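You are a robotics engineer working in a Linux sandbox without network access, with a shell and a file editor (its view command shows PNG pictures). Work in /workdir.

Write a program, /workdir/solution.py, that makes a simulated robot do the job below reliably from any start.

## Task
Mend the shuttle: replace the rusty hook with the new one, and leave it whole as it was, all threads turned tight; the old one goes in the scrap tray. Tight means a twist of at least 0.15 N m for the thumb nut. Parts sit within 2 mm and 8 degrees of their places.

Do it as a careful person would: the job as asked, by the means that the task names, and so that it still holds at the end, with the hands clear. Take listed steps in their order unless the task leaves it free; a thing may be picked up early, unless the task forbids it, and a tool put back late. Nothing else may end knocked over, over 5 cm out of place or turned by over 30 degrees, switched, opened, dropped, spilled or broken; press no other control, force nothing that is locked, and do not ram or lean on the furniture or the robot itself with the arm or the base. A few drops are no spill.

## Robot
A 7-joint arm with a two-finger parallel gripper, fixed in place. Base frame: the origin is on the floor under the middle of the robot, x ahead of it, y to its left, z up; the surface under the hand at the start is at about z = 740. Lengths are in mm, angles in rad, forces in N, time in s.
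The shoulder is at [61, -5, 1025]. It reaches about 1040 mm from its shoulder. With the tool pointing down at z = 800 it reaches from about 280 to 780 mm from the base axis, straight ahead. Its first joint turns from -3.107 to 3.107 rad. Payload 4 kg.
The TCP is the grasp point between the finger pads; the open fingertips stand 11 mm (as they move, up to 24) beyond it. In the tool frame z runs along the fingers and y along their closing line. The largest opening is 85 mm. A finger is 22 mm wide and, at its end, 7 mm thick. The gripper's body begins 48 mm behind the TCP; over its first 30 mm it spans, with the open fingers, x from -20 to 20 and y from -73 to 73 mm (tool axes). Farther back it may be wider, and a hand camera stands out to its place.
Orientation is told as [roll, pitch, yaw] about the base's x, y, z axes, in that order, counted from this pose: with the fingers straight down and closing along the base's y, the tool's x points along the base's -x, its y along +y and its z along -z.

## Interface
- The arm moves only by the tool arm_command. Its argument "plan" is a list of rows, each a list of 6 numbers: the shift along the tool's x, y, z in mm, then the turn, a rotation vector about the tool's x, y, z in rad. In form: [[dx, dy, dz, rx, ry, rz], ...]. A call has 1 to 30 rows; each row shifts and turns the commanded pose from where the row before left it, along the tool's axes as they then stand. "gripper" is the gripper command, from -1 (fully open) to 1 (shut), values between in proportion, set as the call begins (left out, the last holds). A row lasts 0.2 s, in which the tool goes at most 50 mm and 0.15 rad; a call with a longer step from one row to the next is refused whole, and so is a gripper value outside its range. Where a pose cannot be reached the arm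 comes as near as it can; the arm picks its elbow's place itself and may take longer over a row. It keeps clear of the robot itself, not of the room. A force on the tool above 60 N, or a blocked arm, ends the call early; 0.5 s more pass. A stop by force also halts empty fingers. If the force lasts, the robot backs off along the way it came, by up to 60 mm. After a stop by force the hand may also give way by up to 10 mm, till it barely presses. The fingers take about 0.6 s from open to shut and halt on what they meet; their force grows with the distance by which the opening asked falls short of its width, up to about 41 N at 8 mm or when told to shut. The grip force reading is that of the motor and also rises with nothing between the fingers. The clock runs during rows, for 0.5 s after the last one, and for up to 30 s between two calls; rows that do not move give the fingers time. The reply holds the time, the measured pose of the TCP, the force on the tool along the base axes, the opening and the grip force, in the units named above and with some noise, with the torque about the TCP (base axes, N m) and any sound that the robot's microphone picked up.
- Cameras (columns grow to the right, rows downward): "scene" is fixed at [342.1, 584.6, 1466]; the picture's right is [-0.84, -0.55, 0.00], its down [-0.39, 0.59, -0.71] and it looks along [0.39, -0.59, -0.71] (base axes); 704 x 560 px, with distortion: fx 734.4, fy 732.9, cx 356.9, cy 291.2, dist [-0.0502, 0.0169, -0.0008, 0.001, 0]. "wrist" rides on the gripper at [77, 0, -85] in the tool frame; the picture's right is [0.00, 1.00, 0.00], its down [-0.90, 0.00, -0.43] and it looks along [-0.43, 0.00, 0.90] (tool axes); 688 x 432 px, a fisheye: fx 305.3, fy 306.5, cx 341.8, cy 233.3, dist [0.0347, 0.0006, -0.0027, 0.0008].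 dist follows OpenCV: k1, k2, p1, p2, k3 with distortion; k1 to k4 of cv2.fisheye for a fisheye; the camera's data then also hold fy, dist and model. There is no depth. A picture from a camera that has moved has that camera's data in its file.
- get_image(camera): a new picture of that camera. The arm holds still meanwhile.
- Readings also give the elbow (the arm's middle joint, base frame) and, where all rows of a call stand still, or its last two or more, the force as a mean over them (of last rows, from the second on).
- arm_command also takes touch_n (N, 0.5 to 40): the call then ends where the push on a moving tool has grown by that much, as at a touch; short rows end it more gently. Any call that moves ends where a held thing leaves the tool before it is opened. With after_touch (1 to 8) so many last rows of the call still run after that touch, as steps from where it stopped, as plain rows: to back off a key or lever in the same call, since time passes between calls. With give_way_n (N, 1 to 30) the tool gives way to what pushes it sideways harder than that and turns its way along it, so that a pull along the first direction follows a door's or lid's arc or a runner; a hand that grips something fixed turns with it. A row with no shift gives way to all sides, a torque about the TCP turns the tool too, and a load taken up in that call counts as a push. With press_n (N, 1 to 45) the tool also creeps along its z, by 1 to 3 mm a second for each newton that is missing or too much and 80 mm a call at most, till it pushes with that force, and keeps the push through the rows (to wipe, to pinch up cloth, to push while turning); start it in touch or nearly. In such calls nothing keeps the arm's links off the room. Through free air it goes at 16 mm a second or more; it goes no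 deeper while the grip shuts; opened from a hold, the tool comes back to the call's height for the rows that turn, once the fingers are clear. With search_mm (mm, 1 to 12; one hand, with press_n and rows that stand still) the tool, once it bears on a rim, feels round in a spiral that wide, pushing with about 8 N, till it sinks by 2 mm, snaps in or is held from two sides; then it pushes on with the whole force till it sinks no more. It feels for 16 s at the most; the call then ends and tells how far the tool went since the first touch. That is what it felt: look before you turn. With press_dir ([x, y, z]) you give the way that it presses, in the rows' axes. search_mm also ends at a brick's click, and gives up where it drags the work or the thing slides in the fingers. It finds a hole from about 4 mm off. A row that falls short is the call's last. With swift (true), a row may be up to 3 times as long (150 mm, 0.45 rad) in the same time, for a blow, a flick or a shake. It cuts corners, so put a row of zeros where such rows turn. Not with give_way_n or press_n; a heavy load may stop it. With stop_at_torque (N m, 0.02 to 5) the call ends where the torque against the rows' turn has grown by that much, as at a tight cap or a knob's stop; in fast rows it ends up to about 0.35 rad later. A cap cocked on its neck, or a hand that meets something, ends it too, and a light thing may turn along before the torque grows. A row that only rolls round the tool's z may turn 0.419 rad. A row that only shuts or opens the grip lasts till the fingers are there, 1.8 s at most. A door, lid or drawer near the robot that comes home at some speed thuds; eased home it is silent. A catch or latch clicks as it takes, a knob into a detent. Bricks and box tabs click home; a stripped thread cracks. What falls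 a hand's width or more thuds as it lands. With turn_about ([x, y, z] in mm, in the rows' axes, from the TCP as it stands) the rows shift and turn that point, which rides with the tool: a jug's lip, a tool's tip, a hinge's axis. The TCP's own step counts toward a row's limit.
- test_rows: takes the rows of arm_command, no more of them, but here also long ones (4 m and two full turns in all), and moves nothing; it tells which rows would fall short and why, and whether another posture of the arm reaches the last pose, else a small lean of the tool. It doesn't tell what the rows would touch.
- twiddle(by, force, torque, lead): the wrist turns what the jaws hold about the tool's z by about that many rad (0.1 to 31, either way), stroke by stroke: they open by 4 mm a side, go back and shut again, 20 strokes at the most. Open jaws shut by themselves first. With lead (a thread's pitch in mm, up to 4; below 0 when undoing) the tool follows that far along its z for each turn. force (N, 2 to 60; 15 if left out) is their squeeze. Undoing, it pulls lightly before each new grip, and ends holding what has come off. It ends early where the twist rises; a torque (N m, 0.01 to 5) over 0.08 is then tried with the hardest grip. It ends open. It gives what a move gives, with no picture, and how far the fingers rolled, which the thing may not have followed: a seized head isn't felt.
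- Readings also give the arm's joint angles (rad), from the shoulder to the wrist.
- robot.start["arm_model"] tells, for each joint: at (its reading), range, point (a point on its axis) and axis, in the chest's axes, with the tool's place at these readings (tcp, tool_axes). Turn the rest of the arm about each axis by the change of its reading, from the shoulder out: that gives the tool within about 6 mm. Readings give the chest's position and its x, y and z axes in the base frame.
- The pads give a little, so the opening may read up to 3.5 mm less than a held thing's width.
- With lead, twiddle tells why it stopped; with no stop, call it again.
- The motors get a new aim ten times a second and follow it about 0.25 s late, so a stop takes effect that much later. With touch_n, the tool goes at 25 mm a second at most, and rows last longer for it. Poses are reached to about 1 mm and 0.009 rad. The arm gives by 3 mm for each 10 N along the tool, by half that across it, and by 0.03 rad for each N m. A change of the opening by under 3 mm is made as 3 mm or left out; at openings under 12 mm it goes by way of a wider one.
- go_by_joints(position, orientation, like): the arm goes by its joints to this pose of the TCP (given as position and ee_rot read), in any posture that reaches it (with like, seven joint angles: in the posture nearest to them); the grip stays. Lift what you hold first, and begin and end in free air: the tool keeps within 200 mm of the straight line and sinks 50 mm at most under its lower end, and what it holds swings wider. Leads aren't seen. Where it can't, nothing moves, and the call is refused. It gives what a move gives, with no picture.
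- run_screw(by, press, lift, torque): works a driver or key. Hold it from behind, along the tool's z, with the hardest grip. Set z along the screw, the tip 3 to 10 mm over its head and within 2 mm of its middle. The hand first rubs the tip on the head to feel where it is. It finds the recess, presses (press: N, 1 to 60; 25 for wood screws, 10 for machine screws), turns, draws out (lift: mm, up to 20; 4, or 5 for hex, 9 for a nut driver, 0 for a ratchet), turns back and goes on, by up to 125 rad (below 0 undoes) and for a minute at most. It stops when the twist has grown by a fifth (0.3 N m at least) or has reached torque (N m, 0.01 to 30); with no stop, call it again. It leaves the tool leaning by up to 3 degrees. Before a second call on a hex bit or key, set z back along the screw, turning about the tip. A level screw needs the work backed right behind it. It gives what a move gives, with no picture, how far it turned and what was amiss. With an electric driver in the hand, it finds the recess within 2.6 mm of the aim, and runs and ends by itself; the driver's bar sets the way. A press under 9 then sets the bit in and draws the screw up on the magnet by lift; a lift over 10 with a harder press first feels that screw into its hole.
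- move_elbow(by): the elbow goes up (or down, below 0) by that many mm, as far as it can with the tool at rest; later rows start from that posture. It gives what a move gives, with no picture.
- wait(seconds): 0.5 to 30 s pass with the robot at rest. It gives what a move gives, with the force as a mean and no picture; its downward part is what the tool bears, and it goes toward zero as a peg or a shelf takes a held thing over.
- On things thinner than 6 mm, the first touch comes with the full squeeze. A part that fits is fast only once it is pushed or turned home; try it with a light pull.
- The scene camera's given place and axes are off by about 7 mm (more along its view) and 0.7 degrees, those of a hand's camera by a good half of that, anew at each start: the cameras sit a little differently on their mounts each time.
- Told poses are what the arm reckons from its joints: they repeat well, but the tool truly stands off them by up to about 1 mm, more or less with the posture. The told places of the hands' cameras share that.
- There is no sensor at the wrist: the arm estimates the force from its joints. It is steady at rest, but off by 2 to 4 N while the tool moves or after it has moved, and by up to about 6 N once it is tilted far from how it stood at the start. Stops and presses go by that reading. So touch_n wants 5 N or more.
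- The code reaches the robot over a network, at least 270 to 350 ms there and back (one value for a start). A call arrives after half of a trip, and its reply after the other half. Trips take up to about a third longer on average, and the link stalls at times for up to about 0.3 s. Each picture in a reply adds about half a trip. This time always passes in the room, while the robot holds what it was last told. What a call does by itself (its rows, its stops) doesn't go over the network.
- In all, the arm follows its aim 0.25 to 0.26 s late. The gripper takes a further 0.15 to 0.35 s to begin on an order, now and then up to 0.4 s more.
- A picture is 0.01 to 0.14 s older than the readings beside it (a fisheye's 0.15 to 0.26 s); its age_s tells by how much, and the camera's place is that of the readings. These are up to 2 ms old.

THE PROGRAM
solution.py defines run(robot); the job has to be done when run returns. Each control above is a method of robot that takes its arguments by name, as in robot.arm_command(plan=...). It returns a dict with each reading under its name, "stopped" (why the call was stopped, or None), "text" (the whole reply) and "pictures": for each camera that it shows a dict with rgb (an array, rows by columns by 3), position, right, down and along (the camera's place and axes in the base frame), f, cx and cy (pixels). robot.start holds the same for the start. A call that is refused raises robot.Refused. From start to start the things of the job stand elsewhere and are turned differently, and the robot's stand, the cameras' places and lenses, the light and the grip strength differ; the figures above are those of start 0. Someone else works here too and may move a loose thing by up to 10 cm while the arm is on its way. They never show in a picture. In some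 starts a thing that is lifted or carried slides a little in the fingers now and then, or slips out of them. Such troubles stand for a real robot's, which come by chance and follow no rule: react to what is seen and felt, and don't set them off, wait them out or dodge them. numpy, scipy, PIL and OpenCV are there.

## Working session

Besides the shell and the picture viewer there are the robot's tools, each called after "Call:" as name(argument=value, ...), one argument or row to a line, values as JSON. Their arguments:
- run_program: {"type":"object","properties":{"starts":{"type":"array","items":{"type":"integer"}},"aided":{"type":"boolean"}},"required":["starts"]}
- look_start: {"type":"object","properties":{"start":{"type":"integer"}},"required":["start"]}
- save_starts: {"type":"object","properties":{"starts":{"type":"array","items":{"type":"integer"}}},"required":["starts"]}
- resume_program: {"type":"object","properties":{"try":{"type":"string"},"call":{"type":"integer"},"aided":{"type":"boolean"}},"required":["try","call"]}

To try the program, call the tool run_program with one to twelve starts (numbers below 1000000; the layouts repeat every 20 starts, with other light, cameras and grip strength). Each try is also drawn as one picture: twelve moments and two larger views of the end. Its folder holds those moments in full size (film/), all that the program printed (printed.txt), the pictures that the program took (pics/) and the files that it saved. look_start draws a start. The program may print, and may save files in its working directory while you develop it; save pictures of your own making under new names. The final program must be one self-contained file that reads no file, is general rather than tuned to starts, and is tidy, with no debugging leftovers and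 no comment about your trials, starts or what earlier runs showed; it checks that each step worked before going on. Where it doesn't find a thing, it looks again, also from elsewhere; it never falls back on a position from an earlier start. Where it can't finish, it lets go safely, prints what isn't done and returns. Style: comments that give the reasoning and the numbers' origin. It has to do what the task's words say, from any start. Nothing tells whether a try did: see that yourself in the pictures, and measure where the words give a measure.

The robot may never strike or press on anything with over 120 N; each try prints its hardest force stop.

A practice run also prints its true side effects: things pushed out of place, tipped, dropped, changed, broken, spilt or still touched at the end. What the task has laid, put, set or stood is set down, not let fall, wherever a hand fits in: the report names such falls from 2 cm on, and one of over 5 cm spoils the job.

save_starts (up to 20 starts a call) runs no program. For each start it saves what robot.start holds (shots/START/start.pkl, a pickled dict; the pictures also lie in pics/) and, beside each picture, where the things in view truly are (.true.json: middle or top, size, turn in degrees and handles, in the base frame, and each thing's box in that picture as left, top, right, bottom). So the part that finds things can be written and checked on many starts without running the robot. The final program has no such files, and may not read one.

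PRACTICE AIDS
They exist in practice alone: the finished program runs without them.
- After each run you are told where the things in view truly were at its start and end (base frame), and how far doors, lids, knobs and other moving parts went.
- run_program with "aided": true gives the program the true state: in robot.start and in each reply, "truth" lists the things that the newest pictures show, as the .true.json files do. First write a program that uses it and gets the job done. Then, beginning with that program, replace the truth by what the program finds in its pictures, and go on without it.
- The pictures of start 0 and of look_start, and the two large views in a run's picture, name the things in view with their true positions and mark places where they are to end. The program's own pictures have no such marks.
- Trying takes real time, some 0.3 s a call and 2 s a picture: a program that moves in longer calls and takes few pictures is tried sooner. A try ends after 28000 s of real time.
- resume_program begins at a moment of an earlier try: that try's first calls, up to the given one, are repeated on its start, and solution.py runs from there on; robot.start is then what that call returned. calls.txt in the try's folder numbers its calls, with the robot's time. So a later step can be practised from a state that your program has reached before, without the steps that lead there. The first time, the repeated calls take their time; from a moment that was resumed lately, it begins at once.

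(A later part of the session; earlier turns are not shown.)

```bash
cd /workdir; sed -n 1,330p dev/src/e_job.py
```

```text
# ---------------------------------------------------------------- the job

@dataclass(eq=False)
class Part:
    name: str
    shape: Shape
    seat: np.ndarray    # its place in the race's frame
    grip: tuple         # the TCP in the part's frame: the tips end 3 mm or so over what is below
    width: float        # between the pads
    height: float
    meets: float        # how far above its seat it first meets pin, stud or rim
    leeway: float       # how far round from square the fingers may take it
    warmth: tuple       # range of its colour, see Job.warmth
    pose: np.ndarray = None


STEEL, BRASS, RUST = (-9, 0.35), (0.15, 9), (0.35, 9)
MAT_OVER_TABLE = 13.0
LEVELS = (0, -MAT_OVER_TABLE, 7, 15, 28, 38)    # mat, table, stand or tray, plate, the race's seats
LOOK_HEIGHT, LOOK_BACK = 88.0, 35.0     # from here the tips clear the race and hide little
SURVEY = [(640, 30), (520, 30), (560, 260), (560, -200), (400, 30)]
SEEN = 0.5                              # things that are there match by 0.6 to 0.95

# Free ground beside and before the race, in its frame. The far side may be out of reach.
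MAT_SPOTS = [(-5, 120), (-58, 120), (-58, -112), (-58, -205), (-58, -260), (-5, -215), (45, 120),
             (45, -112), (-5, -270), (90, 120), (90, -112)]
TABLE_SPOTS = [(-142, 0), (-142, -150), (-142, 150), (-210, 0), (-210, -150), (-210, 150)]

SWING = 2.75            # of the wrist, whose last joint ends at 3.05 either way
PITCH = 0.8             # of the studs' thread
THREAD = 5.0            # a nut runs on this much of it, and rests loose that far above its seat
TWIST, TIGHT = 0.25, 0.17   # N m: tightened to, and checked for; 0.15 is asked


class Job:
    def __init__(self, robot):
        self.arm = Arm(robot)
        self.holder = Part("bobbin holder", HOLDER, TOP_SEAT, (0, 0, 31.5), 24.4, 16, 13, 0.5, STEEL)
        self.nuts = [Part("thumb nut", NUT, seat, (0, 0, 27), 24, 14, 9, 1.6, BRASS) for seat in NUT_SEATS]
        # The cover tapers out of a grip across its body, so it is taken by its two lugs.
        self.cover = Part("race cover", COVER, TOP_SEAT, (23.5, 0, 30.8), 14.7, 15, 14, 0, None)
        self.bobbin = Part("bobbin", BOBBIN, TOP_SEAT, (0, 0, 27.5), 20.4, 12, 11, 1.6, STEEL)
        # The hooks are taken by the pin.
        self.rusty_hook = Part("rusty hook", HOOK, HOOK_SEAT, (0, 0, 32), 5.2, 17, 6, 1.0, RUST)
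        self.new_hook = Part("new hook", HOOK, HOOK_SEAT, (0, 0, 32), 5.2, 17, 6, 1.0, STEEL)
        self.tray = Part("scrap tray", TRAY, None, None, None, 22, None, None, None)
        self.built_in = [self.holder, *self.nuts, self.cover, self.bobbin, self.rusty_hook]
        self.parts = [*self.built_in, self.new_hook]
        self.things = [*self.parts, self.tray]
        self.race = None
        self.plate = None   # where its plate's edge seems to be: light and shade shift it by 0.7
        self.mat_colour = None
        self.held = None    # the part in the hand
        self.hold = None    # its pose in the hand frame

    @property
    def mat(self):
        return self.race[2, 3]

    def is_seated(self, part):
        """Whether a part was last seen in its seat, or just above it; a nut fits either stud."""
        return any(apart(part.pose, self.race @ seat) < 4
                   for seat in (NUT_SEATS if part in self.nuts else [part.seat]))

    # ------------------------------------------------------------ finding things

    def look(self, at, height=LOOK_HEIGHT, yaw=None):
        """Take a picture of a place from above, with the fingers a little short of it."""
        yaw = yaw_of(self.race) if yaw is None else yaw
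        hand = frame(*at[:2, 3], self.mat + height, yaw) @ frame(-LOOK_BACK)
        while not reaches(hand):
            hand[:2, 3] *= 0.99
        self.travel(hand)
        return self.arm.view()

    def travel(self, hand):
        """Go up and over with the empty hand."""
        rise = self.mat + LOOK_HEIGHT - self.arm.aim[2, 3]
        self.arm.move(*([raised(self.arm.aim, rise)] if rise > 3 else []), hand)

    def find_race(self):
        """Survey the table for the race, which stands at about the table's height of 740."""
        for x, y in SURVEY:
            self.arm.unfold((x, y, 1010))
            race = see_race(self.arm.view(), frame(x, y, 750), 320)
            if race is not None:
                return race
        raise Trouble("the shuttle race is nowhere to be seen")

    def set_up(self):
        """Find the race, learn the camera's error on it, and find the new hook and the tray."""
        self.race = self.find_race()
        # Turning the hand shows the camera's shift, other heights its tilt, side steps its twist.
        views, poses = [], []
        for side, height, turn in ((90, 170, 0), (0, 150, 1.5), (0, 105, 1.5), (0, 105, 0),
                                   (0, 105, -1.5), (0, 150, -1.5), (-90, 170, 0)):
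            view = self.look(self.race @ frame(0, side), height, yaw_of(self.race) + turn)
            pose = see_race(view, self.race, 110, turn=30)
            if pose is not None:
                views.append(view)
                poses.append(pose)
                self.race = poses[0]
        if len(views) < 5:
            raise Trouble("the race could not be seen from all round")
        camera = self.arm.camera
        race = calibrate(camera, views, poses)
        if np.median([view.match(WHOLE_RACE, race) for view in views]) < 0.4:
            raise Trouble("the race does not look as expected")
        self.race = max((race, race @ frame(yaw=np.pi)),
                        key=lambda pose: sum(view.match(HOLDER_ARM, pose @ TOP_SEAT) for view in views))
        # A touch on a nut gives the true height, which the pictures leave open.
        error = self.feel_top(self.nuts[0], doubt=20)
        self.race = raised(self.race, error)
        camera.error[2] += error
        ground = np.vstack([line((-70, -100), (70, -100), 0, 5), line((-70, 100), (70, 100), 0, 5)])
        self.mat_colour = views[-1].colour(carried(self.race, ground[:, :3]))
        for part in self.built_in:
            part.pose = self.race @ part.seat
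        self.plate = inv(self.race) @ fit([self.look(self.race)], RACE, self.race)
        for thing in (self.new_hook, self.tray):
            sightings = [(view.match(thing.shape, pose), pose) for view in (views[0], views[-1])
                         for pose in self.spot(thing, view, view.hand @ frame(LOOK_BACK), 160)]
            if sightings:
                thing.pose = max(sightings, key=lambda sighting: sighting[0])[1]
            else:
                self.find(thing)

    def feel_top(self, nut, doubt):
        """Touch a nut with the shut fingertips; gives how far it stands above its seat."""
        hand = raised(self.race @ nut.seat, nut.height + tip_length(0))
        self.travel(raised(hand, doubt))
        self.arm.grip(0)
        error = self.arm.feel(raised(hand, -doubt)) - doubt
        self.arm.move(raised(self.arm.aim, 15))
        return error

    def warmth(self, view, part, pose):
        """How much redder than the grey mat a part's top is: the log of red over blue."""
        face = part.shape.features[0][:, :3] * [0.75, 0.75, 1]
        red, _, blue = (view.colour(carried(pose, face)) + 8) / (self.mat_colour + 8)
        return np.log(red / blue)

    def passes(self, part, view, pose, need=SEEN):
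        """Whether this is the part: by its edges, its colour, and not being its twin."""
        twins = [other for other in self.things if other is not part and other.shape is part.shape
                 and other.pose is not None and apart(other.pose, pose) < 8]
        return (not twins and view.match(part.shape, pose) > need
                and (part.warmth is None or part.warmth[0] < self.warmth(view, part, pose) < part.warmth[1]))

    def spot(self, part, view, near, within, need=SEEN):
        """Where a view shows the part, best first, on any of the levels that it may lie on."""
        yaws = np.radians(part.shape.yaws)
        poses = [fit([view], part.shape, guess, rise=1) for rise in LEVELS for guess in
                 view.guesses(part.shape, frame(*near[:2, 3], self.mat + rise), within, yaws, 4)]
        return sorted((pose for pose in poses if self.passes(part, view, pose, need)),
                      key=lambda pose: -view.match(part.shape, pose))

    def look_for(self, part, near):
        """Look closely at a place for the part; gives the view if it is there or near by."""
        for _ in range(2):
            view = self.look(near, LOOK_HEIGHT + 40 * (part is self.tray))
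            pose = fit([view], part.shape, near)
            if not self.passes(part, view, pose, need=SEEN - 0.1):
                pose = next(iter(self.spot(part, view, near, 110)), None)
            if pose is None:
                return None
            part.pose = pose
            if apart(pose, near) < 25:
                return view
            near = pose
        return None

    def find(self, part):
        """Look where the part was last, and then over the whole bench from higher up."""
        view = part.pose is not None and self.look_for(part, part.pose)
        places = [self.race @ frame(x, y) for x in (0, -150, 110, -300) for y in (0, -170, 170, -340, 340)]
        if part.pose is not None:
            places.sort(key=lambda place: apart(place, part.pose))
        for place in places:
            if view:
                break
            for pose in self.spot(part, self.look(place, 170), place, 150, need=0.35)[:2]:
                view = view or self.look_for(part, pose)
        if not view:
            raise Trouble(f"the {part.name} is nowhere to be seen")
        return view

    def locate_race(self):
        """Follow the race, which stands loose on the mat, with the parts that sit in it."""
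        view = self.look(self.race)
        plate = fit([view], RACE, self.race @ self.plate)
        if view.match(RACE, plate) < 0.45:
            view = self.look(self.race, 150)
            guesses = view.guesses(RACE, self.race, 130, yaw_of(self.race) + np.radians(RACE.yaws), 4)
            plate = max([plate, *(fit([view], RACE, guess) for guess in guesses)],
                        key=lambda pose: view.match(RACE, pose))
            view = self.look(plate, yaw=yaw_of(plate))
            plate = fit([view], RACE, plate)
            if view.match(RACE, plate) < 0.35:
                raise Trouble("the shuttle race is out of sight")
        race = plate @ inv(self.plate)
        # One picture scatters by 0.3 mm, so less than 0.8 at either stud is not taken for a move.
        if max(apart(race @ seat, self.race @ seat) for seat in NUT_SEATS) > 0.8:
            for part in filter(self.is_seated, self.parts):
                part.pose = race @ inv(self.race) @ part.pose
            self.race = race

    def race_stands(self, view):
        """Whether a view from close by shows the race about where it was."""
        pose = fit([view], RACE, self.race)
        return view.match(RACE, pose) > 0.3 and apart(pose, self.race) < 2

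    # ------------------------------------------------------------ taking, carrying, setting down

    def room(self, points, but):
        """The least distance of these points from the race and the loose things, but for one."""
        boxes = [(self.race, RACE.box)] + [(thing.pose, thing.shape.box) for thing in self.things
                                           if thing is not but and thing.pose is not None]
        return min(norm(np.maximum(abs(carried(inv(pose), points)[:, :2]) - box, 0), axis=1).min()
                   for pose, box in boxes)

    def grips(self, part):
        """Hand poses for taking a part, the one with most room for the fingers first."""
        pose = frame(*place_of(part.pose), yaw_of(self.race)) if part.shape.round else part.pose
        hands = [pose @ frame(*part.grip, turn) for turn in (0, 0.5, -0.5, 1, -1, 1.55, -1.55)
                 if abs(turn) <= part.leeway]
        fingers = rectangle(11, part.width / 2 + 14, 0, 0, 4)[:, :3]
        hands.sort(key=lambda hand: -min(self.room(carried(hand, fingers), part), 4))
        return [self.leaned(hand) for hand in hands]

    @staticmethod
    def leaned(hand):
        """Lean the hand about its tips' lower edge as far as a distant grip needs it."""
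        tips = frame(-11, 0, -tip_length(20))
        for lean in np.radians(range(0, 35, 3)):
            for way in (-1, 1):
                pose = raised(hand @ tips @ frame(pitch=way * lean) @ inv(tips), (way > 0) * 22 * np.sin(lean))
                if reaches(raised(pose, 25)):
                    return pose
        raise Trouble("it lies out of reach")

    def pick(self, part):
        """Find a part and shut the fingers on it."""
        blocked = 0
        for _ in range(6):
            self.arm.grip(part.width + 12)
            was_seated = self.is_seated(part)
            first = self.find(part)
            if was_seated and not self.is_seated(part):
                self.locate_race()
            hands = self.grips(part)
            above = raised(hands[blocked % len(hands)], part.height + 6)
            self.travel(raised(above, max(0, self.mat + LOOK_HEIGHT - above[2, 3])))
            self.arm.feel(above, step=5)
            # A last look: it may have been moved meanwhile, and two views give its height.
            second = self.arm.view()
            pose = fit([first, second], part.shape, part.pose, rise=0.3 if self.is_seated(part) else 3)
            if min(view.match(part.shape, pose) for view in (first, second)) < 0.3:
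                continue
            part.pose = self.on_ground(pose)
            hand = self.grips(part)[blocked % len(hands)]
            if self.arm.feel(hand, step=3) > 2.5:
                blocked += 1
                continue
            self.arm.grip(part.width - 9)
            if abs(self.arm.opening - part.width) < 2.5:
                self.held, self.hold = part, inv(self.arm.pose) @ part.pose
                self.hold[1, 3] = 0     # the fingers centre it
                if part.shape.round:
                    self.hold = self.hold @ frame(yaw=-yaw_of(self.hold))
                self.hold = self.see_hold(self.arm.view(), sure=True)
                return
            self.arm.grip(part.width + 12)
        raise Trouble(f"the {part.name} could not be gripped")

    def on_ground(self, pose):
        """Put a pose at the height of the mat or the table, if it is that near to one."""
        for ground in (self.mat, self.mat - MAT_OVER_TABLE):
            if abs(pose[2, 3] - ground) < 2:
                return raised(pose, ground - pose[2, 3])
        return pose

    def see_hold(self, view, sure=False):
        """The held part's pose in the hand as the view shows it; None if it is not about as it was."""
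        shape, expected = self.held.shape, view.hand @ self.hold
        slack = [1.5, 0.3, 0, 0 if shape.round else 0.1, 0, 0]
        pose = settle([view], shape.edges, lambda change: expected @ frame(*change), slack, (4, 2.5, 1.5))
        if view.match(shape, pose) > 0.25 and apart(pose, expected) < 2:
            return inv(view.hand) @ pose
        return self.hold if sure else None

    def check_grip(self):
        """Note where the held part is, and whether it is still held."""
        part = self.held
        part.pose = level(self.arm.pose @ self.hold)
        if self.arm.opening < part.width - 3:
            self.held = None
            part.pose[2, 3] = self.mat + self.is_seated(part) * part.seat[2, 3]
            raise Trouble(f"the {part.name} slipped from the fingers")

    def shift(self, *poses, step=20.0):
        """Move the held part through these poses."""
        try:
            self.arm.move(*[pose @ inv(self.hold) for pose in poses], step=step)
        finally:
            self.check_grip()

    def carry(self, goal):
        """Carry the held part to a pose, no higher than the things on the way need."""
        part, start = self.held, self.arm.aim @ self.hold
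        count = int(apart(start, goal) / 20) + 1
        poses = [between(start, goal, i / count) for i in range(count + 1)]
        outline = rectangle(*part.shape.box, 0, 0, 6)[:, :3]
        # The race's body with its nuts stands 51 high; nothing else is higher than 25.
        near_race = [(abs(carried(inv(self.race) @ pose, outline)[:, :2]) < (43, 76)).all(axis=1).any()
                     for pose in poses]
        poses = [raised(pose, self.mat + (56 if any(near_race[max(i - 1, 0):i + 2]) else 31) - pose[2, 3])
                 for i, pose in enumerate(poses)]
        if poses[0][2, 3] > start[2, 3] + 3:
            self.draw_out(poses[0])
        self.shift(*poses, goal)

    def draw_out(self, goal):
        """Lift the held part off its pin or studs, gently in case it binds."""
        part = self.held
        for _ in range(3):
            short = -self.arm.feel(goal @ inv(self.hold), step=4)
            self.check_grip()
            if short < 3:
                return
```

```bash
cd /workdir; sed -n 331,800p dev/src/e_job.py
```

```text
        self.arm.feel(raised(self.arm.aim, -30))
        self.release()
        raise Trouble(f"the {part.name} does not come off")

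    def set_down(self, pose):
        """Lower the held part till it stands, and let go; gives False if it meets something early."""
        if self.arm.feel(raised(pose, -4) @ inv(self.hold)) > 4 + 8:
            self.check_grip()
            return False
        part = self.held
        self.release()
        part.pose = pose
        return True

    def release(self):
        self.check_grip()
        part, self.held = self.held, None
        self.arm.grip(part.width + 12)
        self.arm.move(raised(self.arm.aim, part.height + 6), step=10)

    def is_bare(self, view, pose, shape):
        """Whether the view shows no edges on the ground that a shape would take up."""
        dx, dy, clear = view.slopes(place_of(pose), 75, 1.0)
        x, y = np.meshgrid(np.arange(-75, 76), np.arange(-75, 76), indexing="ij")
        inside = abs(np.stack([x, y], -1) @ pose[:2, :2]) < np.add(shape.box, 6)
        return np.sum((np.sqrt((dx * dx + dy * dy).sum(2)) > 20) & clear & inside.all(2)) < 20

    def lay_aside(self):
        """Set the held part down on the nearest free spot."""
        part = self.held
        spots = [self.race @ frame(x, y, -MAT_OVER_TABLE) for x, y in TABLE_SPOTS]
        if part is not self.cover:
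            spots = [self.race @ frame(x, y) for x, y in MAT_SPOTS] + spots
        outline = rectangle(*np.maximum(part.shape.box, (12, 26)), 0, 0, 4)[:, :3]
        for spot in spots:
            if self.room(carried(spot, outline), part) < 6 or not reaches(raised(spot @ inv(self.hold), 35)):
                continue
            # Stopping short of the spot keeps the held part out of the way of the look at it.
            self.carry(raised(spot, 31) @ frame(-20 - part.shape.box[0]))
            if not self.is_bare(self.arm.view(), spot, part.shape):
                continue
            self.shift(raised(spot, 31), raised(spot, 12))
            if self.set_down(spot):
                return
        raise Trouble(f"there is no free spot for the {part.name}")

    # ------------------------------------------------------------ fitting parts

    def seat_of(self, part):
        """A part's seat; bobbin and holder go where the hook's pin really stands."""
        seat = self.race @ part.seat
        if part in (self.bobbin, self.holder) and apart(seat, self.new_hook.pose) < 2:
            seat[:2, 3] = self.new_hook.pose[:2, 3]
        return seat

    def insert(self, part, rests=0.0):
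        """Lower the held part onto its pin or studs and let go, once its height shows that it is on.

        Gives False, with the part still held, if it has slid in the fingers or will not go on.
        """
        for _ in range(3):
            self.carry(raised(self.seat_of(part), part.meets + 4))
            view = self.arm.view()
            hold = self.see_hold(view)
            if hold is None:
                return False
            self.hold = hold
            if not self.race_stands(view):
                self.locate_race()
                continue
            seat = raised(self.seat_of(part), rests)
            self.shift(raised(seat, part.meets - rests + 3))
            high = self.arm.feel(raised(seat, -3) @ inv(self.hold)) - 3
            if high > 2:
                self.arm.search()
                high = (self.arm.pose @ self.hold - seat)[2, 3]
            if high < 2:
                self.release()
                part.pose = seat
                return True
        return False

    def check_seat(self, part):
        """Make sure by a close look that a part is in its seat, well within 2 mm and 8 degrees."""
        seat = self.race @ part.seat
        view = self.look(seat)
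        pose = fit([view], part.shape, self.seat_of(part))
        if not self.passes(part, view, pose, need=0.35):
            raise Trouble(f"the {part.name} does not show in its seat")
        part.pose = pose
        askew = 0 if part.shape.round else abs(wrap(yaw_of(pose) - yaw_of(seat)))
        if apart(pose, seat) > 1.7 or askew > np.radians(5):
            raise Trouble(f"the {part.name} sits askew")

    def spin(self, nut, way):
        """Run a nut up (way 1) or down (-1) its thread, by long strokes of the wrist.

        Going up it gets a good half turn to spare. Going down it is held lightly, and is left
        that much short of its seat, since the race might turn along.
        """
        angle = 2 * np.pi * (THREAD / PITCH + 0.6 * way)
        strokes = int(angle / (2 * SWING)) + 1
        stroke, height = way * angle / strokes, self.arm.pose[2, 3]
        back = aside = -self.arm.wrist_angle - stroke / 2
        for done in range(strokes):
            self.arm.grip(nut.width + 10)
            self.arm.roll(back, rise=height + way * THREAD * done / strokes - self.arm.pose[2, 3])
            self.arm.grip(nut.width - (9 if way > 0 else 4))
            self.arm.roll(stroke)
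            back = -stroke
        self.arm.grip(nut.width + 10)
        self.arm.roll(-stroke - aside)
        self.arm.aim[2, 3] = self.arm.pose[2, 3]

    def screw_down(self, nut):
        """Run down a nut that rests on its stud; make sure that it is tight and right down."""
        self.arm.feel(raised(self.race @ nut.seat, THREAD) @ frame(*nut.grip), step=3)
        self.spin(nut, -1)
        nut.pose = self.race @ nut.seat
        # A weak grip may slip short of the first twist; the second has to be reached.
        self.arm.control("twiddle", by=8, lead=PITCH, torque=TWIST)
        tight = any("rose to the torque" in str(self.arm.control("twiddle", by=4, lead=PITCH, torque=TIGHT))
                    for _ in range(3))
        self.arm.move(raised(self.arm.aim, 22), step=10)
        if self.feel_top(nut, doubt=10) > 1.5 or not tight:
            raise Trouble("the thumb nut has not run down tight")

    # ------------------------------------------------------------ the steps

    def persist(self, step, part):
        """Try a step till it has worked. Each attempt begins from what is held and seen then."""
        for attempts_left in range(7, -1, -1):
            try:
                return step(part)
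            except Trouble as trouble:
                if not attempts_left:
                    raise
                print(f"Trying again: {trouble}.")

    def take(self, part):
        """Get a part into the hand, free of its thread if it has one."""
        if self.held is not part:
            self.pick(part)
            if part in self.nuts and self.is_seated(part):
                self.held = None
                self.spin(part, 1)
                part.pose[2, 3] = self.mat + part.seat[2, 3] + THREAD
                self.pick(part)

    def take_off(self, part):
        self.take(part)
        self.lay_aside()

    def is_scrapped(self, hook):
        """Whether the hook is seen to lie flat on the tray's floor."""
        self.find(self.tray)
        self.find(hook)
        x, y, z = place_of(inv(self.tray.pose) @ hook.pose)
        return abs(x) < 27 and abs(y) < 37 and z < 10

    def scrap(self, hook):
        if self.held is None and self.is_scrapped(hook):
            return
        self.take(hook)
        # The tray's floor is 4 up. A spot a little toward the robot is within reach.
        toward = (SHOULDER - place_of(self.tray.pose)) * [1, 1, 0]
        spot = frame(*place_of(self.tray.pose) + 12 * toward / norm(toward) + [0, 0, 4], yaw_of(self.race))
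        self.carry(raised(spot, 27))
        view = self.arm.view()
        tray = fit([view], TRAY, self.tray.pose)
        if view.match(TRAY, tray) < 0.25 or apart(tray, self.tray.pose) > 5 or not self.set_down(spot):
            self.lay_aside()
            raise Trouble("the tray is not where it was")
        if not self.is_scrapped(hook):
            raise Trouble("the rusty hook does not lie in the tray")

    def put_on(self, part):
        self.locate_race()
        self.take(part)
        if not self.insert(part, rests=THREAD if part in self.nuts else 0):
            self.lay_aside()
            raise Trouble(f"the {part.name} has slid in the fingers or will not go on")
        if part in self.nuts:
            self.screw_down(part)
        else:
            self.check_seat(part)

    def steps(self):
        """The leaflet's order is hook, bobbin, cover, nuts, holder; stripping goes backward."""
        return ([(f"take off the {part.name}", self.take_off, part)
                 for part in (self.holder, *self.nuts, self.cover, self.bobbin)]
                + [("lay the rusty hook in the scrap tray", self.scrap, self.rusty_hook)]
                + [(f"fit the {part.name}", self.put_on, part)
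                   for part in (self.new_hook, self.bobbin, self.cover, *self.nuts, self.holder)]
                + [("see that the rusty hook is still in the tray", self.scrap, self.rusty_hook)])

    def withdraw(self):
        """Set down whatever is still held and take the hand clear."""
        if self.held is not None:
            self.arm.feel(raised(self.arm.aim, -80))
            self.arm.grip(self.held.width + 12)
        self.arm.follow(self.arm.path([raised(self.arm.aim, 60), frame(-60, 0, 140) @ self.arm.aim], 25))


def run(robot):
    job = Job(robot)
    left = job.steps()
    try:
        job.set_up()
        while left:
            job.persist(*left[0][1:])
            left.pop(0)
        print("The shuttle is mended.")
    except (Trouble, robot.Refused) as trouble:
        print(f"Stopped: {trouble}. Not done: {'; '.join(words for words, _, _ in left)}.")
    job.withdraw()
```

```bash
cd /workdir; cat dev/harness.py; cat dev/tv.py; cat dev/lg.sh; cat dev/x2.py; ls runs; free -m
```

```text
# ================================================================ development harness
import sys, pickle, traceback, functools
np.set_printoptions(suppress=True, precision=2, linewidth=250)
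_log = None
def L(*a): print(*a, file=_log)
def P(T):
    return 'None' if T is None else '(%.2f %.2f %.2f %.1f°%s)' % (*T[:3, 3], np.degrees(yaw_of(T)), ' t%.1f' % np.degrees(tilt_of(T)) if tilt_of(T) > 0.012 else '')
def _fmt(x):
    if isinstance(x, np.ndarray) and x.shape == (4, 4): return P(x)
    if isinstance(x, Part): return x.name
    if callable(x): return x.__name__
    if isinstance(x, View): return 'view%d' % x.n
    if isinstance(x, Shape): return [k for k, v in globals().items() if v is x][0]
    if isinstance(x, (float, np.floating)): return '%.2f' % x
    if isinstance(x, (list, tuple)): return '[' + ' '.join(map(_fmt, x)) + ']'
    return str(x)[:100]
class _Robot:
    def __init__(s, r): s.r = r; s.start = r.start; s.Refused = r.Refused; s.n = 0; s.truth = None
    def __getattr__(s, name):
        def call(**kw):
            s.n += 1
            r = getattr(s.r, name)(**kw)
            if name == 'get_image':
                s.truth = r.get('truth'); s.t = r.get('t'); return r
            extra = [l for l in r['text'].split('\n') if not l.startswith(('t:', 'position', 'ee_rot', 'contact_force', 'torque', 'opening', 'grip_force', 'joint', 'elbow', 'chest', 'mean force', 'pictures', 'truth'))]
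            L('      #%d' % s.n, name if name != 'arm_command' else '', {k: (len(v) if k == 'plan' else round(v, 2) if isinstance(v, float) else v) for k, v in kw.items() if k not in ('like', 'press_dir', 'orientation')}, 't%.0f' % r['t'], P(hand_pose(r)), 'F', r['contact_force'], 'Mz', r['torque'][2], 'w', r['opening'], 'g', r['grip_force'], 'q7 %.2f' % r['joint angles'][6], ' | '.join(extra)[:300])
            return r
        return call
_depth = [0]
def _wrap(cls, name, enter=False):
    f = getattr(cls, name)
    @functools.wraps(f)
    def g(self, *a, **k):
        head = '%s(%s)' % (name, ', '.join([_fmt(x) for x in a] + ['%s=%s' % (n, _fmt(x)) for n, x in k.items()]))
        if enter: L(' ' * _depth[0] + '> ' + head)
        _depth[0] += 1
        try: r = f(self, *a, **k)
        except Exception as e:
            L(' ' * _depth[0] + '! ' + head, repr(e)); raise
        finally: _depth[0] -= 1
        more = ''
        if name == 'passes':
            part, view, pose = a[:3]; more = 'm=%.2f w=%.2f' % (view.match(part.shape, pose), self.warmth(view, part, pose) if self.mat_colour is not None else 0)
            if not r and view.match(part.shape, pose) < 0.35 and k.get('need') is None and len(a) > 3: return r
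        if name == 'see_hold': more = 'was %s m=%.2f' % (P(self.hold), a[0].match(self.held.shape, a[0].hand @ (self.hold if r is None else r)))
        if name == 'locate_race': more = 'race ' + P(self.race)
        if name == 'race_stands':
            p = fit([a[0]], RACE, self.race); more = 'd=%s m=%.2f' % (P(inv(self.race) @ p), a[0].match(RACE, p))
        if name in ('check_seat', 'find', 'pick'): more = 'pose %s in race %s' % (P(a[0].pose), P(inv(self.race) @ a[0].pose))
        if name == 'set_up': more = 'race %s cam %s' % (P(self.race), self.arm.camera.error * [1, 1, 1, 1e3, 1e3, 1e3, 1e3]); _save(self)
        if name == 'persist': _save(self)
        L(' ' * _depth[0] + '< ' + head, '=', _fmt(r), more)
        return r
    setattr(cls, name, g)
def _save(job):
    state = {k: v for k, v in job.__dict__.items() if k in ('race', 'mat_colour', 'plate')}
    state.update(poses=[t.pose for t in job.things], error=job.arm.camera.error, mount=job.arm.camera.mount, aim=job.arm.aim, call=job.arm.robot.n, done=_done[0])
    _done[0] += 1
    pickle.dump(state, open('state%02d.pk' % state['done'], 'wb')); L('SAVED state', state['done'], 'call', state['call'])
_done = [0]
_view = Arm.view
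def _v(self):
    v = _view(self); v.n = self.robot.n
    t = self.robot.truth
    L('      #%d view w=%.1f hand %s' % (v.n, self.opening, P(v.hand)))
    if t is not None:
        now = {}
        for x in t:
            if 'centre' in x and not x['name'].startswith(('shuttle re', 'shuttle le')):
                k = x['name'] + ('2' if x['name'] in now else ''); now[k] = (x['centre'], x['yaw'], x['tilt'])
        L('        truth', {k: x for k, x in now.items() if _truth.get(k) != x}); _truth.update(now)
    return v
_truth = {}
Arm.view = _v
for _n in ('set_up', 'persist', 'pick', 'insert', 'lay_aside', 'spin', 'screw_down', 'scrap', 'find', 'put_on', 'take_off'): _wrap(Job, _n, True)
for _n in ('find_race', 'feel_top', 'passes', 'see_hold', 'race_stands', 'locate_race', 'is_bare', 'check_seat', 'set_down', 'is_scrapped'): _wrap(Job, _n)
_wrap(Arm, 'feel')
_run = run
def run(robot):
    global _log
    _log = open('log.txt', 'w', buffering=1)
    robot = _Robot(robot)
    if STATE is not None:
        def set_up(job):
            st = pickle.loads(STATE); job.race = st['race']; job.mat_colour = st['mat_colour']; job.plate = st['plate']
            for t, p in zip(job.things, st['poses']): t.pose = p
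            job.arm.camera.error = st['error']; job.arm.camera.mount = st['mount']; job.arm.aim = st['aim']; job.arm.free_moves = 3
            _done[0] = st['done'] + 1; robot.n = st['call']
        Job.set_up = set_up; Camera.__init__ = lambda s, r: None
        steps = Job.steps; Job.steps = lambda job: steps(job)[pickle.loads(STATE)['done']:UPTO]
    else:
        steps = Job.steps; Job.steps = lambda job: steps(job)[:UPTO]
    try: _run(robot)
    except Exception:
        L(traceback.format_exc()); print(traceback.format_exc()[-600:])
import pickle,glob,sys,time
from scipy.optimize import least_squares
exec(''.join(open(f'/workdir/dev/src/{f}').read() for f in ('a_geom.py','b_shapes.py','c_vision.py')))
np.set_printoptions(suppress=True, precision=2, linewidth=200)
def load(f): return pickle.load(open(f,'rb'))
def cam_of(start): return Camera(load(f'/workdir/shots/{start}/start.pkl'))
def view_of(cam,f):
    d=load(f); v=View(cam,d['pic'],d['last']['position'],d['last']['opening']); v.truth={}
    for t in d['r'].get('truth',[]): v.truth.setdefault(t['name'],t)
    return v
def P(T): return '(%.2f %.2f %.2f | %.1f° t%.1f°)'%(*T[:3,3],np.degrees(yaw_of(T)),np.degrees(tilt_of(T)))
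def draw(v,items,size=90,zoom=4,mask=True,label=''):
    c=v.project(carried(items[0][1],np.array([[0,0,items[0][0].face]])))[0]; o=np.int32(c-size/2)
    M=np.float32([[zoom,0,-o[0]*zoom],[0,zoom,-o[1]*zoom]])
    im=cv2.warpAffine(np.ascontiguousarray(v.picture['rgb'][:,:,::-1]),M,(int(size*zoom),)*2,flags=cv2.INTER_CUBIC)
    if mask:
        m=cv2.warpAffine(v.clear,M,(int(size*zoom),)*2)>0.5
        cs,_=cv2.findContours(np.uint8(~m),cv2.RETR_LIST,cv2.CHAIN_APPROX_NONE); cv2.drawContours(im,cs,-1,(255,128,0),1)
    for sh,T in items:
        for p in v.project(carried(T,sh.edges[:,:3])): cv2.circle(im,tuple(np.int32((p-o)*zoom*8)),8,(0,0,255),-1,cv2.LINE_AA,3)
    cv2.putText(im,label,(3,14),0,0.45,(0,255,0),1)
    return im
def sheet(ims,cols,out='/workdir/pics/a.png'):
    h=max(i.shape[0] for i in ims); w=max(i.shape[1] for i in ims)
    ims=[np.pad(i,((0,h-i.shape[0]),(0,w-i.shape[1]),(0,0))) for i in ims]
    while len(ims)%cols: ims.append(ims[0]*0)
    cv2.imwrite(out,np.vstack([np.hstack(ims[i:i+cols]) for i in range(0,len(ims),cols)]))
import json,re,os
class Run:
    def __init__(s,R):
        s.R=R='/workdir/runs/'+R.split('runs/')[-1]; s.log=open(R+'/log.txt').read().split('\n')
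        s.start=int(R.split('start')[1])
        files=sorted(glob.glob(R+'/pics/*_wrist.png')); s.calls=[]; s.w={}; s.reading={}
        last=None
        for l in s.log:
            m=re.match(r'\s+#(\d+) view w=([\d.-]+)',l)
            if m: n=int(m[1]); s.calls.append(n); s.w[n]=float(m[2]); s.reading[n]=last
            else:
                m=re.search(r'#\d+ .* t\d+ \((\S+) (\S+) (\S+) (\S+)°',l)
                if m: last=np.array([float(x) for x in m.groups()])
        s.files=dict(zip(s.calls,files[-len(s.calls):]))
        s.cam=Camera.__new__(Camera); s.cam.error=np.zeros(7)
        st=sorted(glob.glob(R+'/state*.pk'))
        if st:
            s.state=load(st[0]); s.cam.mount=s.state['mount']; s.cam.error=s.state['error']; s.race=s.state['race']
        elif s.start<20: s.cam=cam_of(s.start)
    def pic(s,n):
        p=json.load(open(s.files[n][:-3]+'json')); p['rgb']=cv2.imread(s.files[n])[:,:,::-1].copy(); return p
    def view(s,n): return View(s.cam,s.pic(n),s.reading[n][:3],s.w[n])
def feats(v,sh,T): return np.array([v.match(Shape([e],0,0,range(1)),T) for e in sh.features])
class Arm:
    def __init__(s,r): pass
exec(open('/workdir/dev/src/e_job.py').read())
def job_of(r):
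    j=Job(None); j.race=r.race; j.mat_colour=r.state['mat_colour']
    for t,p in zip(j.things,r.state['poses']): t.pose=p
    return j
#!/bin/bash
# lg.sh RUN from_call to_call : compact log
awk -v a=$2 -v b=$3 '{ if (match($0, /^ *#[0-9]+/)) { s=substr($0,RSTART,RLENGTH); gsub(/[ #]/,"",s); n=s+0 } if (n>=a && n<=b) print }' /workdir/runs/$1/log.txt | grep -v "truth {}" | sed -e "s/; the commanded pose.*//" -e "s/the force on the tool changed by as much as was asked/touch/" -e "s/{'plan': /{/" -e "s/'touch_n': 6.0/T/" -e "s/ q7 [-0-9.]* / /" -e "s/ Mz [-0-9.]* / /" -e 's/^ *//' | cut -c1-${4:-210}

def _exp(job):
    arm = job.arm; rob = arm.robot
    rng = np.random.default_rng(int(abs(job.arm.camera.error[0]) * 1e4))
    names = {'new hook': 'new hook', 'rusty hook': 'rusty hook', 'bobbin': 'shuttle bobbin', 'race cover': 'race cover', 'bobbin holder': 'bobbin holder', 'thumb nut': 'thumb nut'}
    def truth(part, near):
        c = [x for x in rob.truth if x['name'] == names[part.name]]
        return min(c, key=lambda x: norm(np.array(x['centre'][:2]) - near[:2, 3])) if c else None
    def drops(part):
        r = part.shape.box[0]
        for k in range(3):
            try: job.take(part)
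            except Trouble as e:
                L('EXP cannot take', part.name, e); return
            u = rng.uniform(0.05, 0.95) * r
            if part in job.nuts:
                s = 1 if part is job.nuts[0] else -1
                p, d = np.array([rng.uniform(-8, 8), s * (rng.choice([61, 75]) + u)]), np.array([0, s])
            else:
                s = {'new hook': 1, 'bobbin holder': -1, 'race cover': -1}.get(part.name, rng.choice([-1, 1]))
                if job.race[0, 3] > 690: s = -1
                y = {'new hook': 0 if s > 0 else 30, 'bobbin holder': -25}.get(part.name, 0) + rng.uniform(-12, 12)
                p, d = np.array([s * (rng.choice([28 - 0.35 * abs(y), 50]) + u), y]), np.array([s, 0])
            way = d * rng.choice([-1, 1])
            a = job.race @ frame(*(p - 12 * way), 56); b = job.race @ frame(*(p + 12 * way), 56)
            try: job.carry(a)
            except Trouble as e:
                L('EXP natural', e)
                if job.held is not None: return
            else:
                goal = b @ inv(job.hold)
                arm.follow([between(arm.aim, goal, q) for q in (0.05, 0.3, 0.65, 1)], rest=3, gripper=1 - 2 * (part.width + 14) / 85)
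                job.held = None; part.pose = job.race @ frame(*p)
            arm.aim = arm.pose @ np.eye(4); arm.aim = level(arm.aim)
            arm.grip(60)
            job.look(part.pose, 130); t = truth(part, part.pose)
            L('EXP drop', part.name, 'at', p, 'way', way, '->', t and (np.array(t['centre']) - place_of(job.race), t['yaw'], t['tilt']))
            if t is None: return
            part.pose = frame(*t['centre'][:2], job.mat)
            if t['tilt'] > 4:
                arm.grip(85)
                for x, y, yaw in ((0, 0, 0), (0, 120, 0), (80, 0, 0), (0, -120, 0), (0, 0, -1.5), (-120, 0, 1.5)):
                    v = job.look(frame(x, y) @ part.pose, yaw=yaw)
                    t = truth(part, part.pose); L('EXP view', part.name, v.n, t and (t['centre'], t['yaw'], t['tilt']))
                return
        try:
            job.take(part); job.lay_aside()
        except Trouble as e: L('EXP cannot park', part.name, e)
    for part in (job.holder, *job.nuts, job.cover, job.bobbin, job.rusty_hook, job.new_hook):
        if job.held is not None: job.release()
        drops(part)
Job.steps = lambda job: [('exp', lambda part: _exp(job), job.nuts[0])]
_find = Job.find
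def _quick(self, part):
    view = part.pose is not None and self.look_for(part, part.pose)
    if view: return view
    if part.pose is None: return _find(self, part)
    raise Trouble('not seen')
Job.find = _quick
002_start2
003_start1
004_start1
005_start1
006_start1
007_start1
008_start1
009_start1
010_start0
010_start10
010_start13
010_start14
010_start17
010_start19
010_start2
010_start23
010_start26
010_start4
010_start5
010_start8
011_start0
011_start10
011_start11
011_start12
011_start15
011_start16
011_start18
011_start2
011_start3
011_start6
011_start7
011_start9
012_start0
012_start1
012_start10
012_start2
013_start0
013_start1
013_start10
013_start2
014_start0
015_start1
016_start20
016_start21
016_start22
016_start24
016_start25
016_start27
016_start28
016_start29
016_start30
016_start31
016_start32
016_start33
017_start22
017_start27
018_start41
018_start42
018_start44
018_start45
018_start47
018_start49
018_start51
018_start52
               total        used        free      shared  buff/cache   available
Mem:            3984         346        3412          13         454        3637
Swap:              0           0           0
```

View /workdir/start0/pics/000_scene.png

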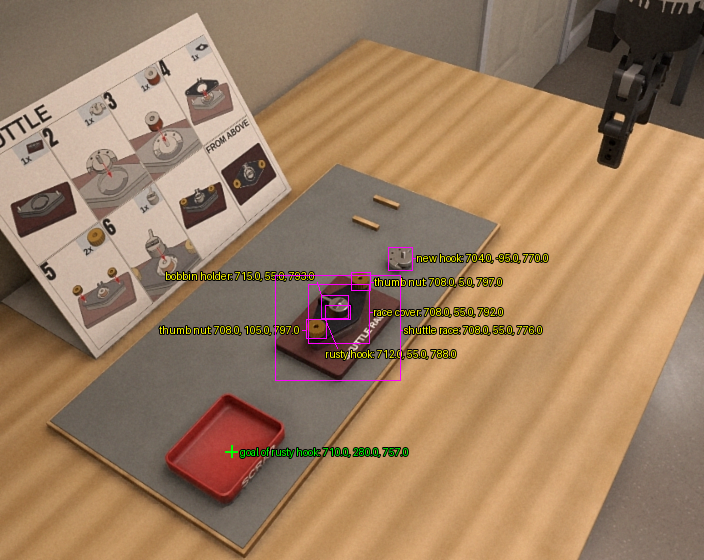

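```bash
cd /workdir; for r in 013_start0 013_start1 013_start10 013_start2 014_start0 017_start22 017_start27; do echo == $r; grep -nE "insert\(|search_mm|see_hold|race_stands|check_seat" runs/$r/log.txt | awk '/> insert/{f=1} f' | sed -e "s/; the commanded pose.*//" -e 's/^[0-9]*: *//' -e 's/Mz.*q7//' | cut -c1-190; done | tail -120
```

```text
== 013_start1
== 013_start10
== 013_start2
== 014_start0
> insert(new hook, rests=0)
< see_hold(view230) = (-0.16 0.12 -31.90 0.1°) was (-0.27 0.07 -31.90 0.4°) m=0.71
< insert(new hook, rests=0) = True 
< see_hold(view245, sure=True) = (-0.86 0.06 -27.58 -0.0°) was (-0.66 0.00 -27.58 -0.0°) m=0.95
> insert(bobbin, rests=0)
< see_hold(view247) = (-0.83 0.06 -27.58 -0.0°) was (-0.86 0.06 -27.58 -0.0°) m=0.81
< insert(bobbin, rests=0) = True 
< see_hold(view262, sure=True) = (-24.06 -0.07 -31.23 -0.7°) was (-24.49 0.00 -31.23 -0.1°) m=0.89
> insert(race cover, rests=0)
< see_hold(view264) = (-23.99 -0.10 -31.23 -0.8°) was (-24.06 -0.07 -31.23 -0.7°) m=0.84
< insert(race cover, rests=0) = True 
< see_hold(view279, sure=True) = (-0.31 0.07 -26.98 0.0°) was (-0.07 0.00 -26.98 0.0°) m=0.73
> insert(thumb nut, rests=5.00)
< see_hold(view281) = (-0.47 0.16 -26.98 0.0°) was (-0.31 0.07 -26.98 0.0°) m=0.75
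#284  {'plan': 2, 'press_n': 8, 'search_mm': 4} t621 (708.60 105.50 821.40 -0.2°) F [-1.4, -0.3, 3.9]  0.00 the tool went since the first touch: [-0.6, 0.0, -3.3] | stopped in row 2: it sank
< insert(thumb nut, rests=5.00) = True 
< see_hold(view314, sure=True) = (-0.59 0.15 -27.68 -0.0°) was (-0.33 0.00 -27.68 -0.0°) m=0.70
> insert(thumb nut, rests=5.00)
< see_hold(view316) = (-0.66 0.26 -27.68 -0.0°) was (-0.59 0.15 -27.68 -0.0°) m=0.72
< insert(thumb nut, rests=5.00) = True 
< see_hold(view344, sure=True) = (0.26 0.17 -30.78 0.3°) was (-0.01 0.00 -30.78 -0.3°) m=0.70
> insert(bobbin holder, rests=0)
< see_hold(view346) = (0.13 0.23 -30.78 0.3°) was (0.26 0.17 -30.78 0.3°) m=0.70
< insert(bobbin holder, rests=0) = True 
== 017_start22
> insert(new hook, rests=0)
! insert(new hook, rests=0) Trouble('the new hook slipped from the fingers')
< see_hold(view394, sure=True) = (0.42 -0.06 -32.09 64.4°) was (-0.37 0.00 -32.09 57.3°) m=0.74
> insert(new hook, rests=0)
< see_hold(view397) = (0.68 -0.21 -32.09 65.7°) was (0.42 -0.06 -32.09 64.4°) m=0.86
< race_stands(view397) = True d=(0.05 -0.20 0.00 0.1°) m=0.93
#400  {'plan': 2, 'press_n': 8, 'search_mm': 4} t815 (658.80 155.30 812.90 -65.9° t0.9) F [-7.1, -12.8, 9.2]  -0.98 the tool went since the first touch: [0.3, 0.4, -4.5]
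< insert(new hook, rests=0) = True 
! check_seat(new hook) Trouble('the new hook does not show in its seat')
< see_hold(view415, sure=True) = (0.78 -0.12 -32.12 -0.3°) was (0.65 0.00 -32.12 -0.1°) m=0.85
> insert(new hook, rests=0)
< see_hold(view418) = (0.90 -0.11 -32.12 -0.4°) was (0.78 -0.12 -32.12 -0.3°) m=0.75
< race_stands(view418) = True d=(-0.72 0.55 0.00 0.0°) m=0.68
< insert(new hook, rests=0) = True 
< check_seat(new hook) = None pose (658.58 155.19 779.22 0.1°) in race (0.01 0.32 26.00 0.2°)
< see_hold(view435, sure=True) = (0.35 -0.07 -27.78 0.0°) was (0.27 0.00 -27.78 0.0°) m=0.95
> insert(bobbin, rests=0)
< see_hold(view438) = (0.55 -0.14 -27.78 0.0°) was (0.35 -0.07 -27.78 0.0°) m=0.72
< race_stands(view438) = True d=(-0.52 0.70 0.00 0.2°) m=0.70
#441  {'plan': 2, 'press_n': 8, 'search_mm': 4} t887 (656.30 154.10 813.00 0.1° t1.3) F [1.7, 1.0, 1.4]  0.07 the tool went since the first touch: [-2.7, -0.9, -0.2] | stopped in row 2: it s
< insert(bobbin, rests=0) = True 
! check_seat(bobbin) Trouble('the bobbin sits askew')
< see_hold(view456, sure=True) = (-0.65 -0.05 -26.89 0.0°) was (-0.57 0.00 -26.89 0.0°) m=0.79
> insert(bobbin, rests=0)
< see_hold(view459) = (-0.67 -0.14 -26.89 0.0°) was (-0.65 -0.05 -26.89 0.0°) m=0.79
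< race_stands(view459) = True d=(-0.65 0.42 0.00 0.1°) m=0.73
#462  {'plan': 2, 'press_n': 8, 'search_mm': 4} t916 (660.10 155.20 811.90 -0.3°) F [2.6, -0.2, 1.6]  0.04 the tool went since the first touch: [0.3, 0.3, -11.2] | stopped in row 2: it sank 
< insert(bobbin, rests=0) = True 
< check_seat(bobbin) = None pose (658.98 155.08 785.22 -0.1°) in race (0.41 0.21 32.00 -0.0°)
< see_hold(view477, sure=True) = (-23.49 -0.15 -30.88 -0.1°) was (-23.84 0.00 -30.88 0.3°) m=0.87
> insert(race cover, rests=0)
< see_hold(view480) = (-23.47 -0.24 -30.88 -0.1°) was (-23.49 -0.15 -30.88 -0.1°) m=0.83
< race_stands(view480) = True d=(-0.17 0.60 0.00 0.3°) m=0.56
< insert(race cover, rests=0) = True 
< check_seat(race cover) = None pose (659.19 154.84 785.22 -0.1°) in race (0.62 -0.03 32.00 -0.0°)
< see_hold(view497, sure=True) = (-0.29 -0.08 -26.38 -0.0°) was (0.37 0.00 -26.38 -0.0°) m=0.64
> insert(thumb nut, rests=5.00)
< see_hold(view500) = (-0.29 -0.11 -26.38 -0.0°) was (-0.29 -0.08 -26.38 -0.0°) m=0.65
< race_stands(view500) = True d=(-0.61 0.53 0.00 0.1°) m=0.53
< insert(thumb nut, rests=5.00) = True 
< see_hold(view553, sure=True) = (-0.77 -0.06 -27.48 0.0°) was (-0.35 0.00 -27.48 0.0°) m=0.66
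> insert(thumb nut, rests=5.00)
! insert(thumb nut, rests=5.00) Trouble('the thumb nut slipped from the fingers')
< see_hold(view565, sure=True) = (-0.75 -0.17 -26.88 -0.0°) was (-0.13 0.00 -26.88 -0.0°) m=0.72
> insert(thumb nut, rests=5.00)
< see_hold(view569) = (-0.83 -0.19 -26.88 -0.0°) was (-0.75 -0.17 -26.88 -0.0°) m=0.74
< race_stands(view569) = True d=(-0.51 -0.88 0.00 0.1°) m=0.61
#572  {'plan': 2, 'press_n': 8, 'search_mm': 4} t1205 (657.30 104.40 820.00 -1.5° t0.8) F [6.9, -4.0, 7.0]  -0.41 the tool went since the first touch: [-1.9, -0.5, -1.9]
< insert(thumb nut, rests=5.00) = True 
< see_hold(view623, sure=True) = (0.67 -0.06 -32.08 -1.4°) was (0.53 0.00 -32.08 -0.2°) m=0.69
> insert(bobbin holder, rests=0)
< see_hold(view627) = (0.76 -0.15 -32.08 -1.5°) was (0.67 -0.06 -32.08 -1.4°) m=0.73
< race_stands(view627) = True d=(-0.86 0.37 0.00 0.1°) m=0.63
< insert(bobbin holder, rests=0) = True 
< check_seat(bobbin holder) = None pose (658.56 154.79 785.22 0.2°) in race (0.29 0.11 32.00 1.1°)
== 017_start27
> insert(new hook, rests=0)
< see_hold(view225) = (0.06 -0.12 -31.14 -0.0°) was (0.10 -0.07 -31.14 -0.2°) m=0.74
< race_stands(view225) = True d=(-0.84 0.24 0.00 0.0°) m=0.75
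< insert(new hook, rests=0) = True 
< check_seat(new hook) = None pose (608.79 -45.13 778.72 -0.0°) in race (0.21 -0.27 26.00 -0.1°)
< see_hold(view242, sure=True) = (-0.26 -0.04 -27.48 -0.0°) was (0.26 0.00 -27.48 -0.0°) m=0.94
> insert(bobbin, rests=0)
< see_hold(view245) = (-0.13 0.01 -27.48 -0.0°) was (-0.26 -0.04 -27.48 -0.0°) m=0.79
< race_stands(view245) = True d=(-0.99 0.20 0.00 0.1°) m=0.78
#248  {'plan': 2, 'press_n': 8, 'search_mm': 4} t538 (608.70 -44.80 811.50 -0.0°) F [-0.2, -0.3, 1.8]  0.24 the tool went since the first touch: [-0.3, -0.1, -10.4] | stopped in row 2: it sa
< insert(bobbin, rests=0) = True 
< check_seat(bobbin) = None pose (609.02 -44.85 784.72 0.0°) in race (0.45 0.00 32.00 0.0°)
< see_hold(view263, sure=True) = (-23.88 -0.19 -31.21 0.3°) was (-24.00 0.00 -31.21 0.2°) m=0.86
> insert(race cover, rests=0)
< see_hold(view266) = (-23.85 -0.38 -31.21 0.0°) was (-23.88 -0.19 -31.21 0.3°) m=0.81
< race_stands(view266) = True d=(-0.46 0.30 0.00 0.1°) m=0.63
< insert(race cover, rests=0) = True 
< check_seat(race cover) = None pose (608.58 -44.87 784.72 0.0°) in race (0.01 -0.01 32.00 -0.0°)
< see_hold(view283, sure=True) = (-0.49 -0.11 -26.48 -0.0°) was (-0.15 0.00 -26.48 -0.0°) m=0.73
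> insert(thumb nut, rests=5.00)
< see_hold(view286) = (-0.59 -0.12 -26.48 -0.0°) was (-0.49 -0.11 -26.48 -0.0°) m=0.71
< race_stands(view286) = True d=(-0.65 0.00 0.00 0.1°) m=0.54
< insert(thumb nut, rests=5.00) = True 
< see_hold(view339, sure=True) = (-0.98 -0.04 -26.68 0.0°) was (-0.47 0.00 -26.68 0.0°) m=0.67
> insert(thumb nut, rests=5.00)
< see_hold(view342) = (-2.06 -0.01 -26.69 0.0°) was (-0.98 -0.04 -26.68 0.0°) m=0.76
< race_stands(view342) = True d=(-0.65 -1.12 0.00 0.2°) m=0.65
#345  {'plan': 2, 'press_n': 8, 'search_mm': 4} t776 (608.00 -94.80 819.50 -0.1°) F [0.3, -1.7, 3.6]  -0.15 the tool went since the first touch: [-3.0, 0.2, -4.3] | stopped in row 2: it sank
< insert(thumb nut, rests=5.00) = True 
< see_hold(view396, sure=True) = (-0.37 -0.00 -31.58 -1.4°) was (-0.37 0.00 -31.58 -0.0°) m=0.75
> insert(bobbin holder, rests=0)
< see_hold(view399) = (-0.37 -0.00 -31.58 -1.3°) was (-0.37 -0.00 -31.58 -1.4°) m=0.72
< race_stands(view399) = True d=(-0.69 0.19 0.00 0.0°) m=0.61
< insert(bobbin holder, rests=0) = True 
< check_seat(bobbin holder) = None pose (609.32 -45.03 784.72 1.2°) in race (0.74 -0.17 32.00 1.1°)
```

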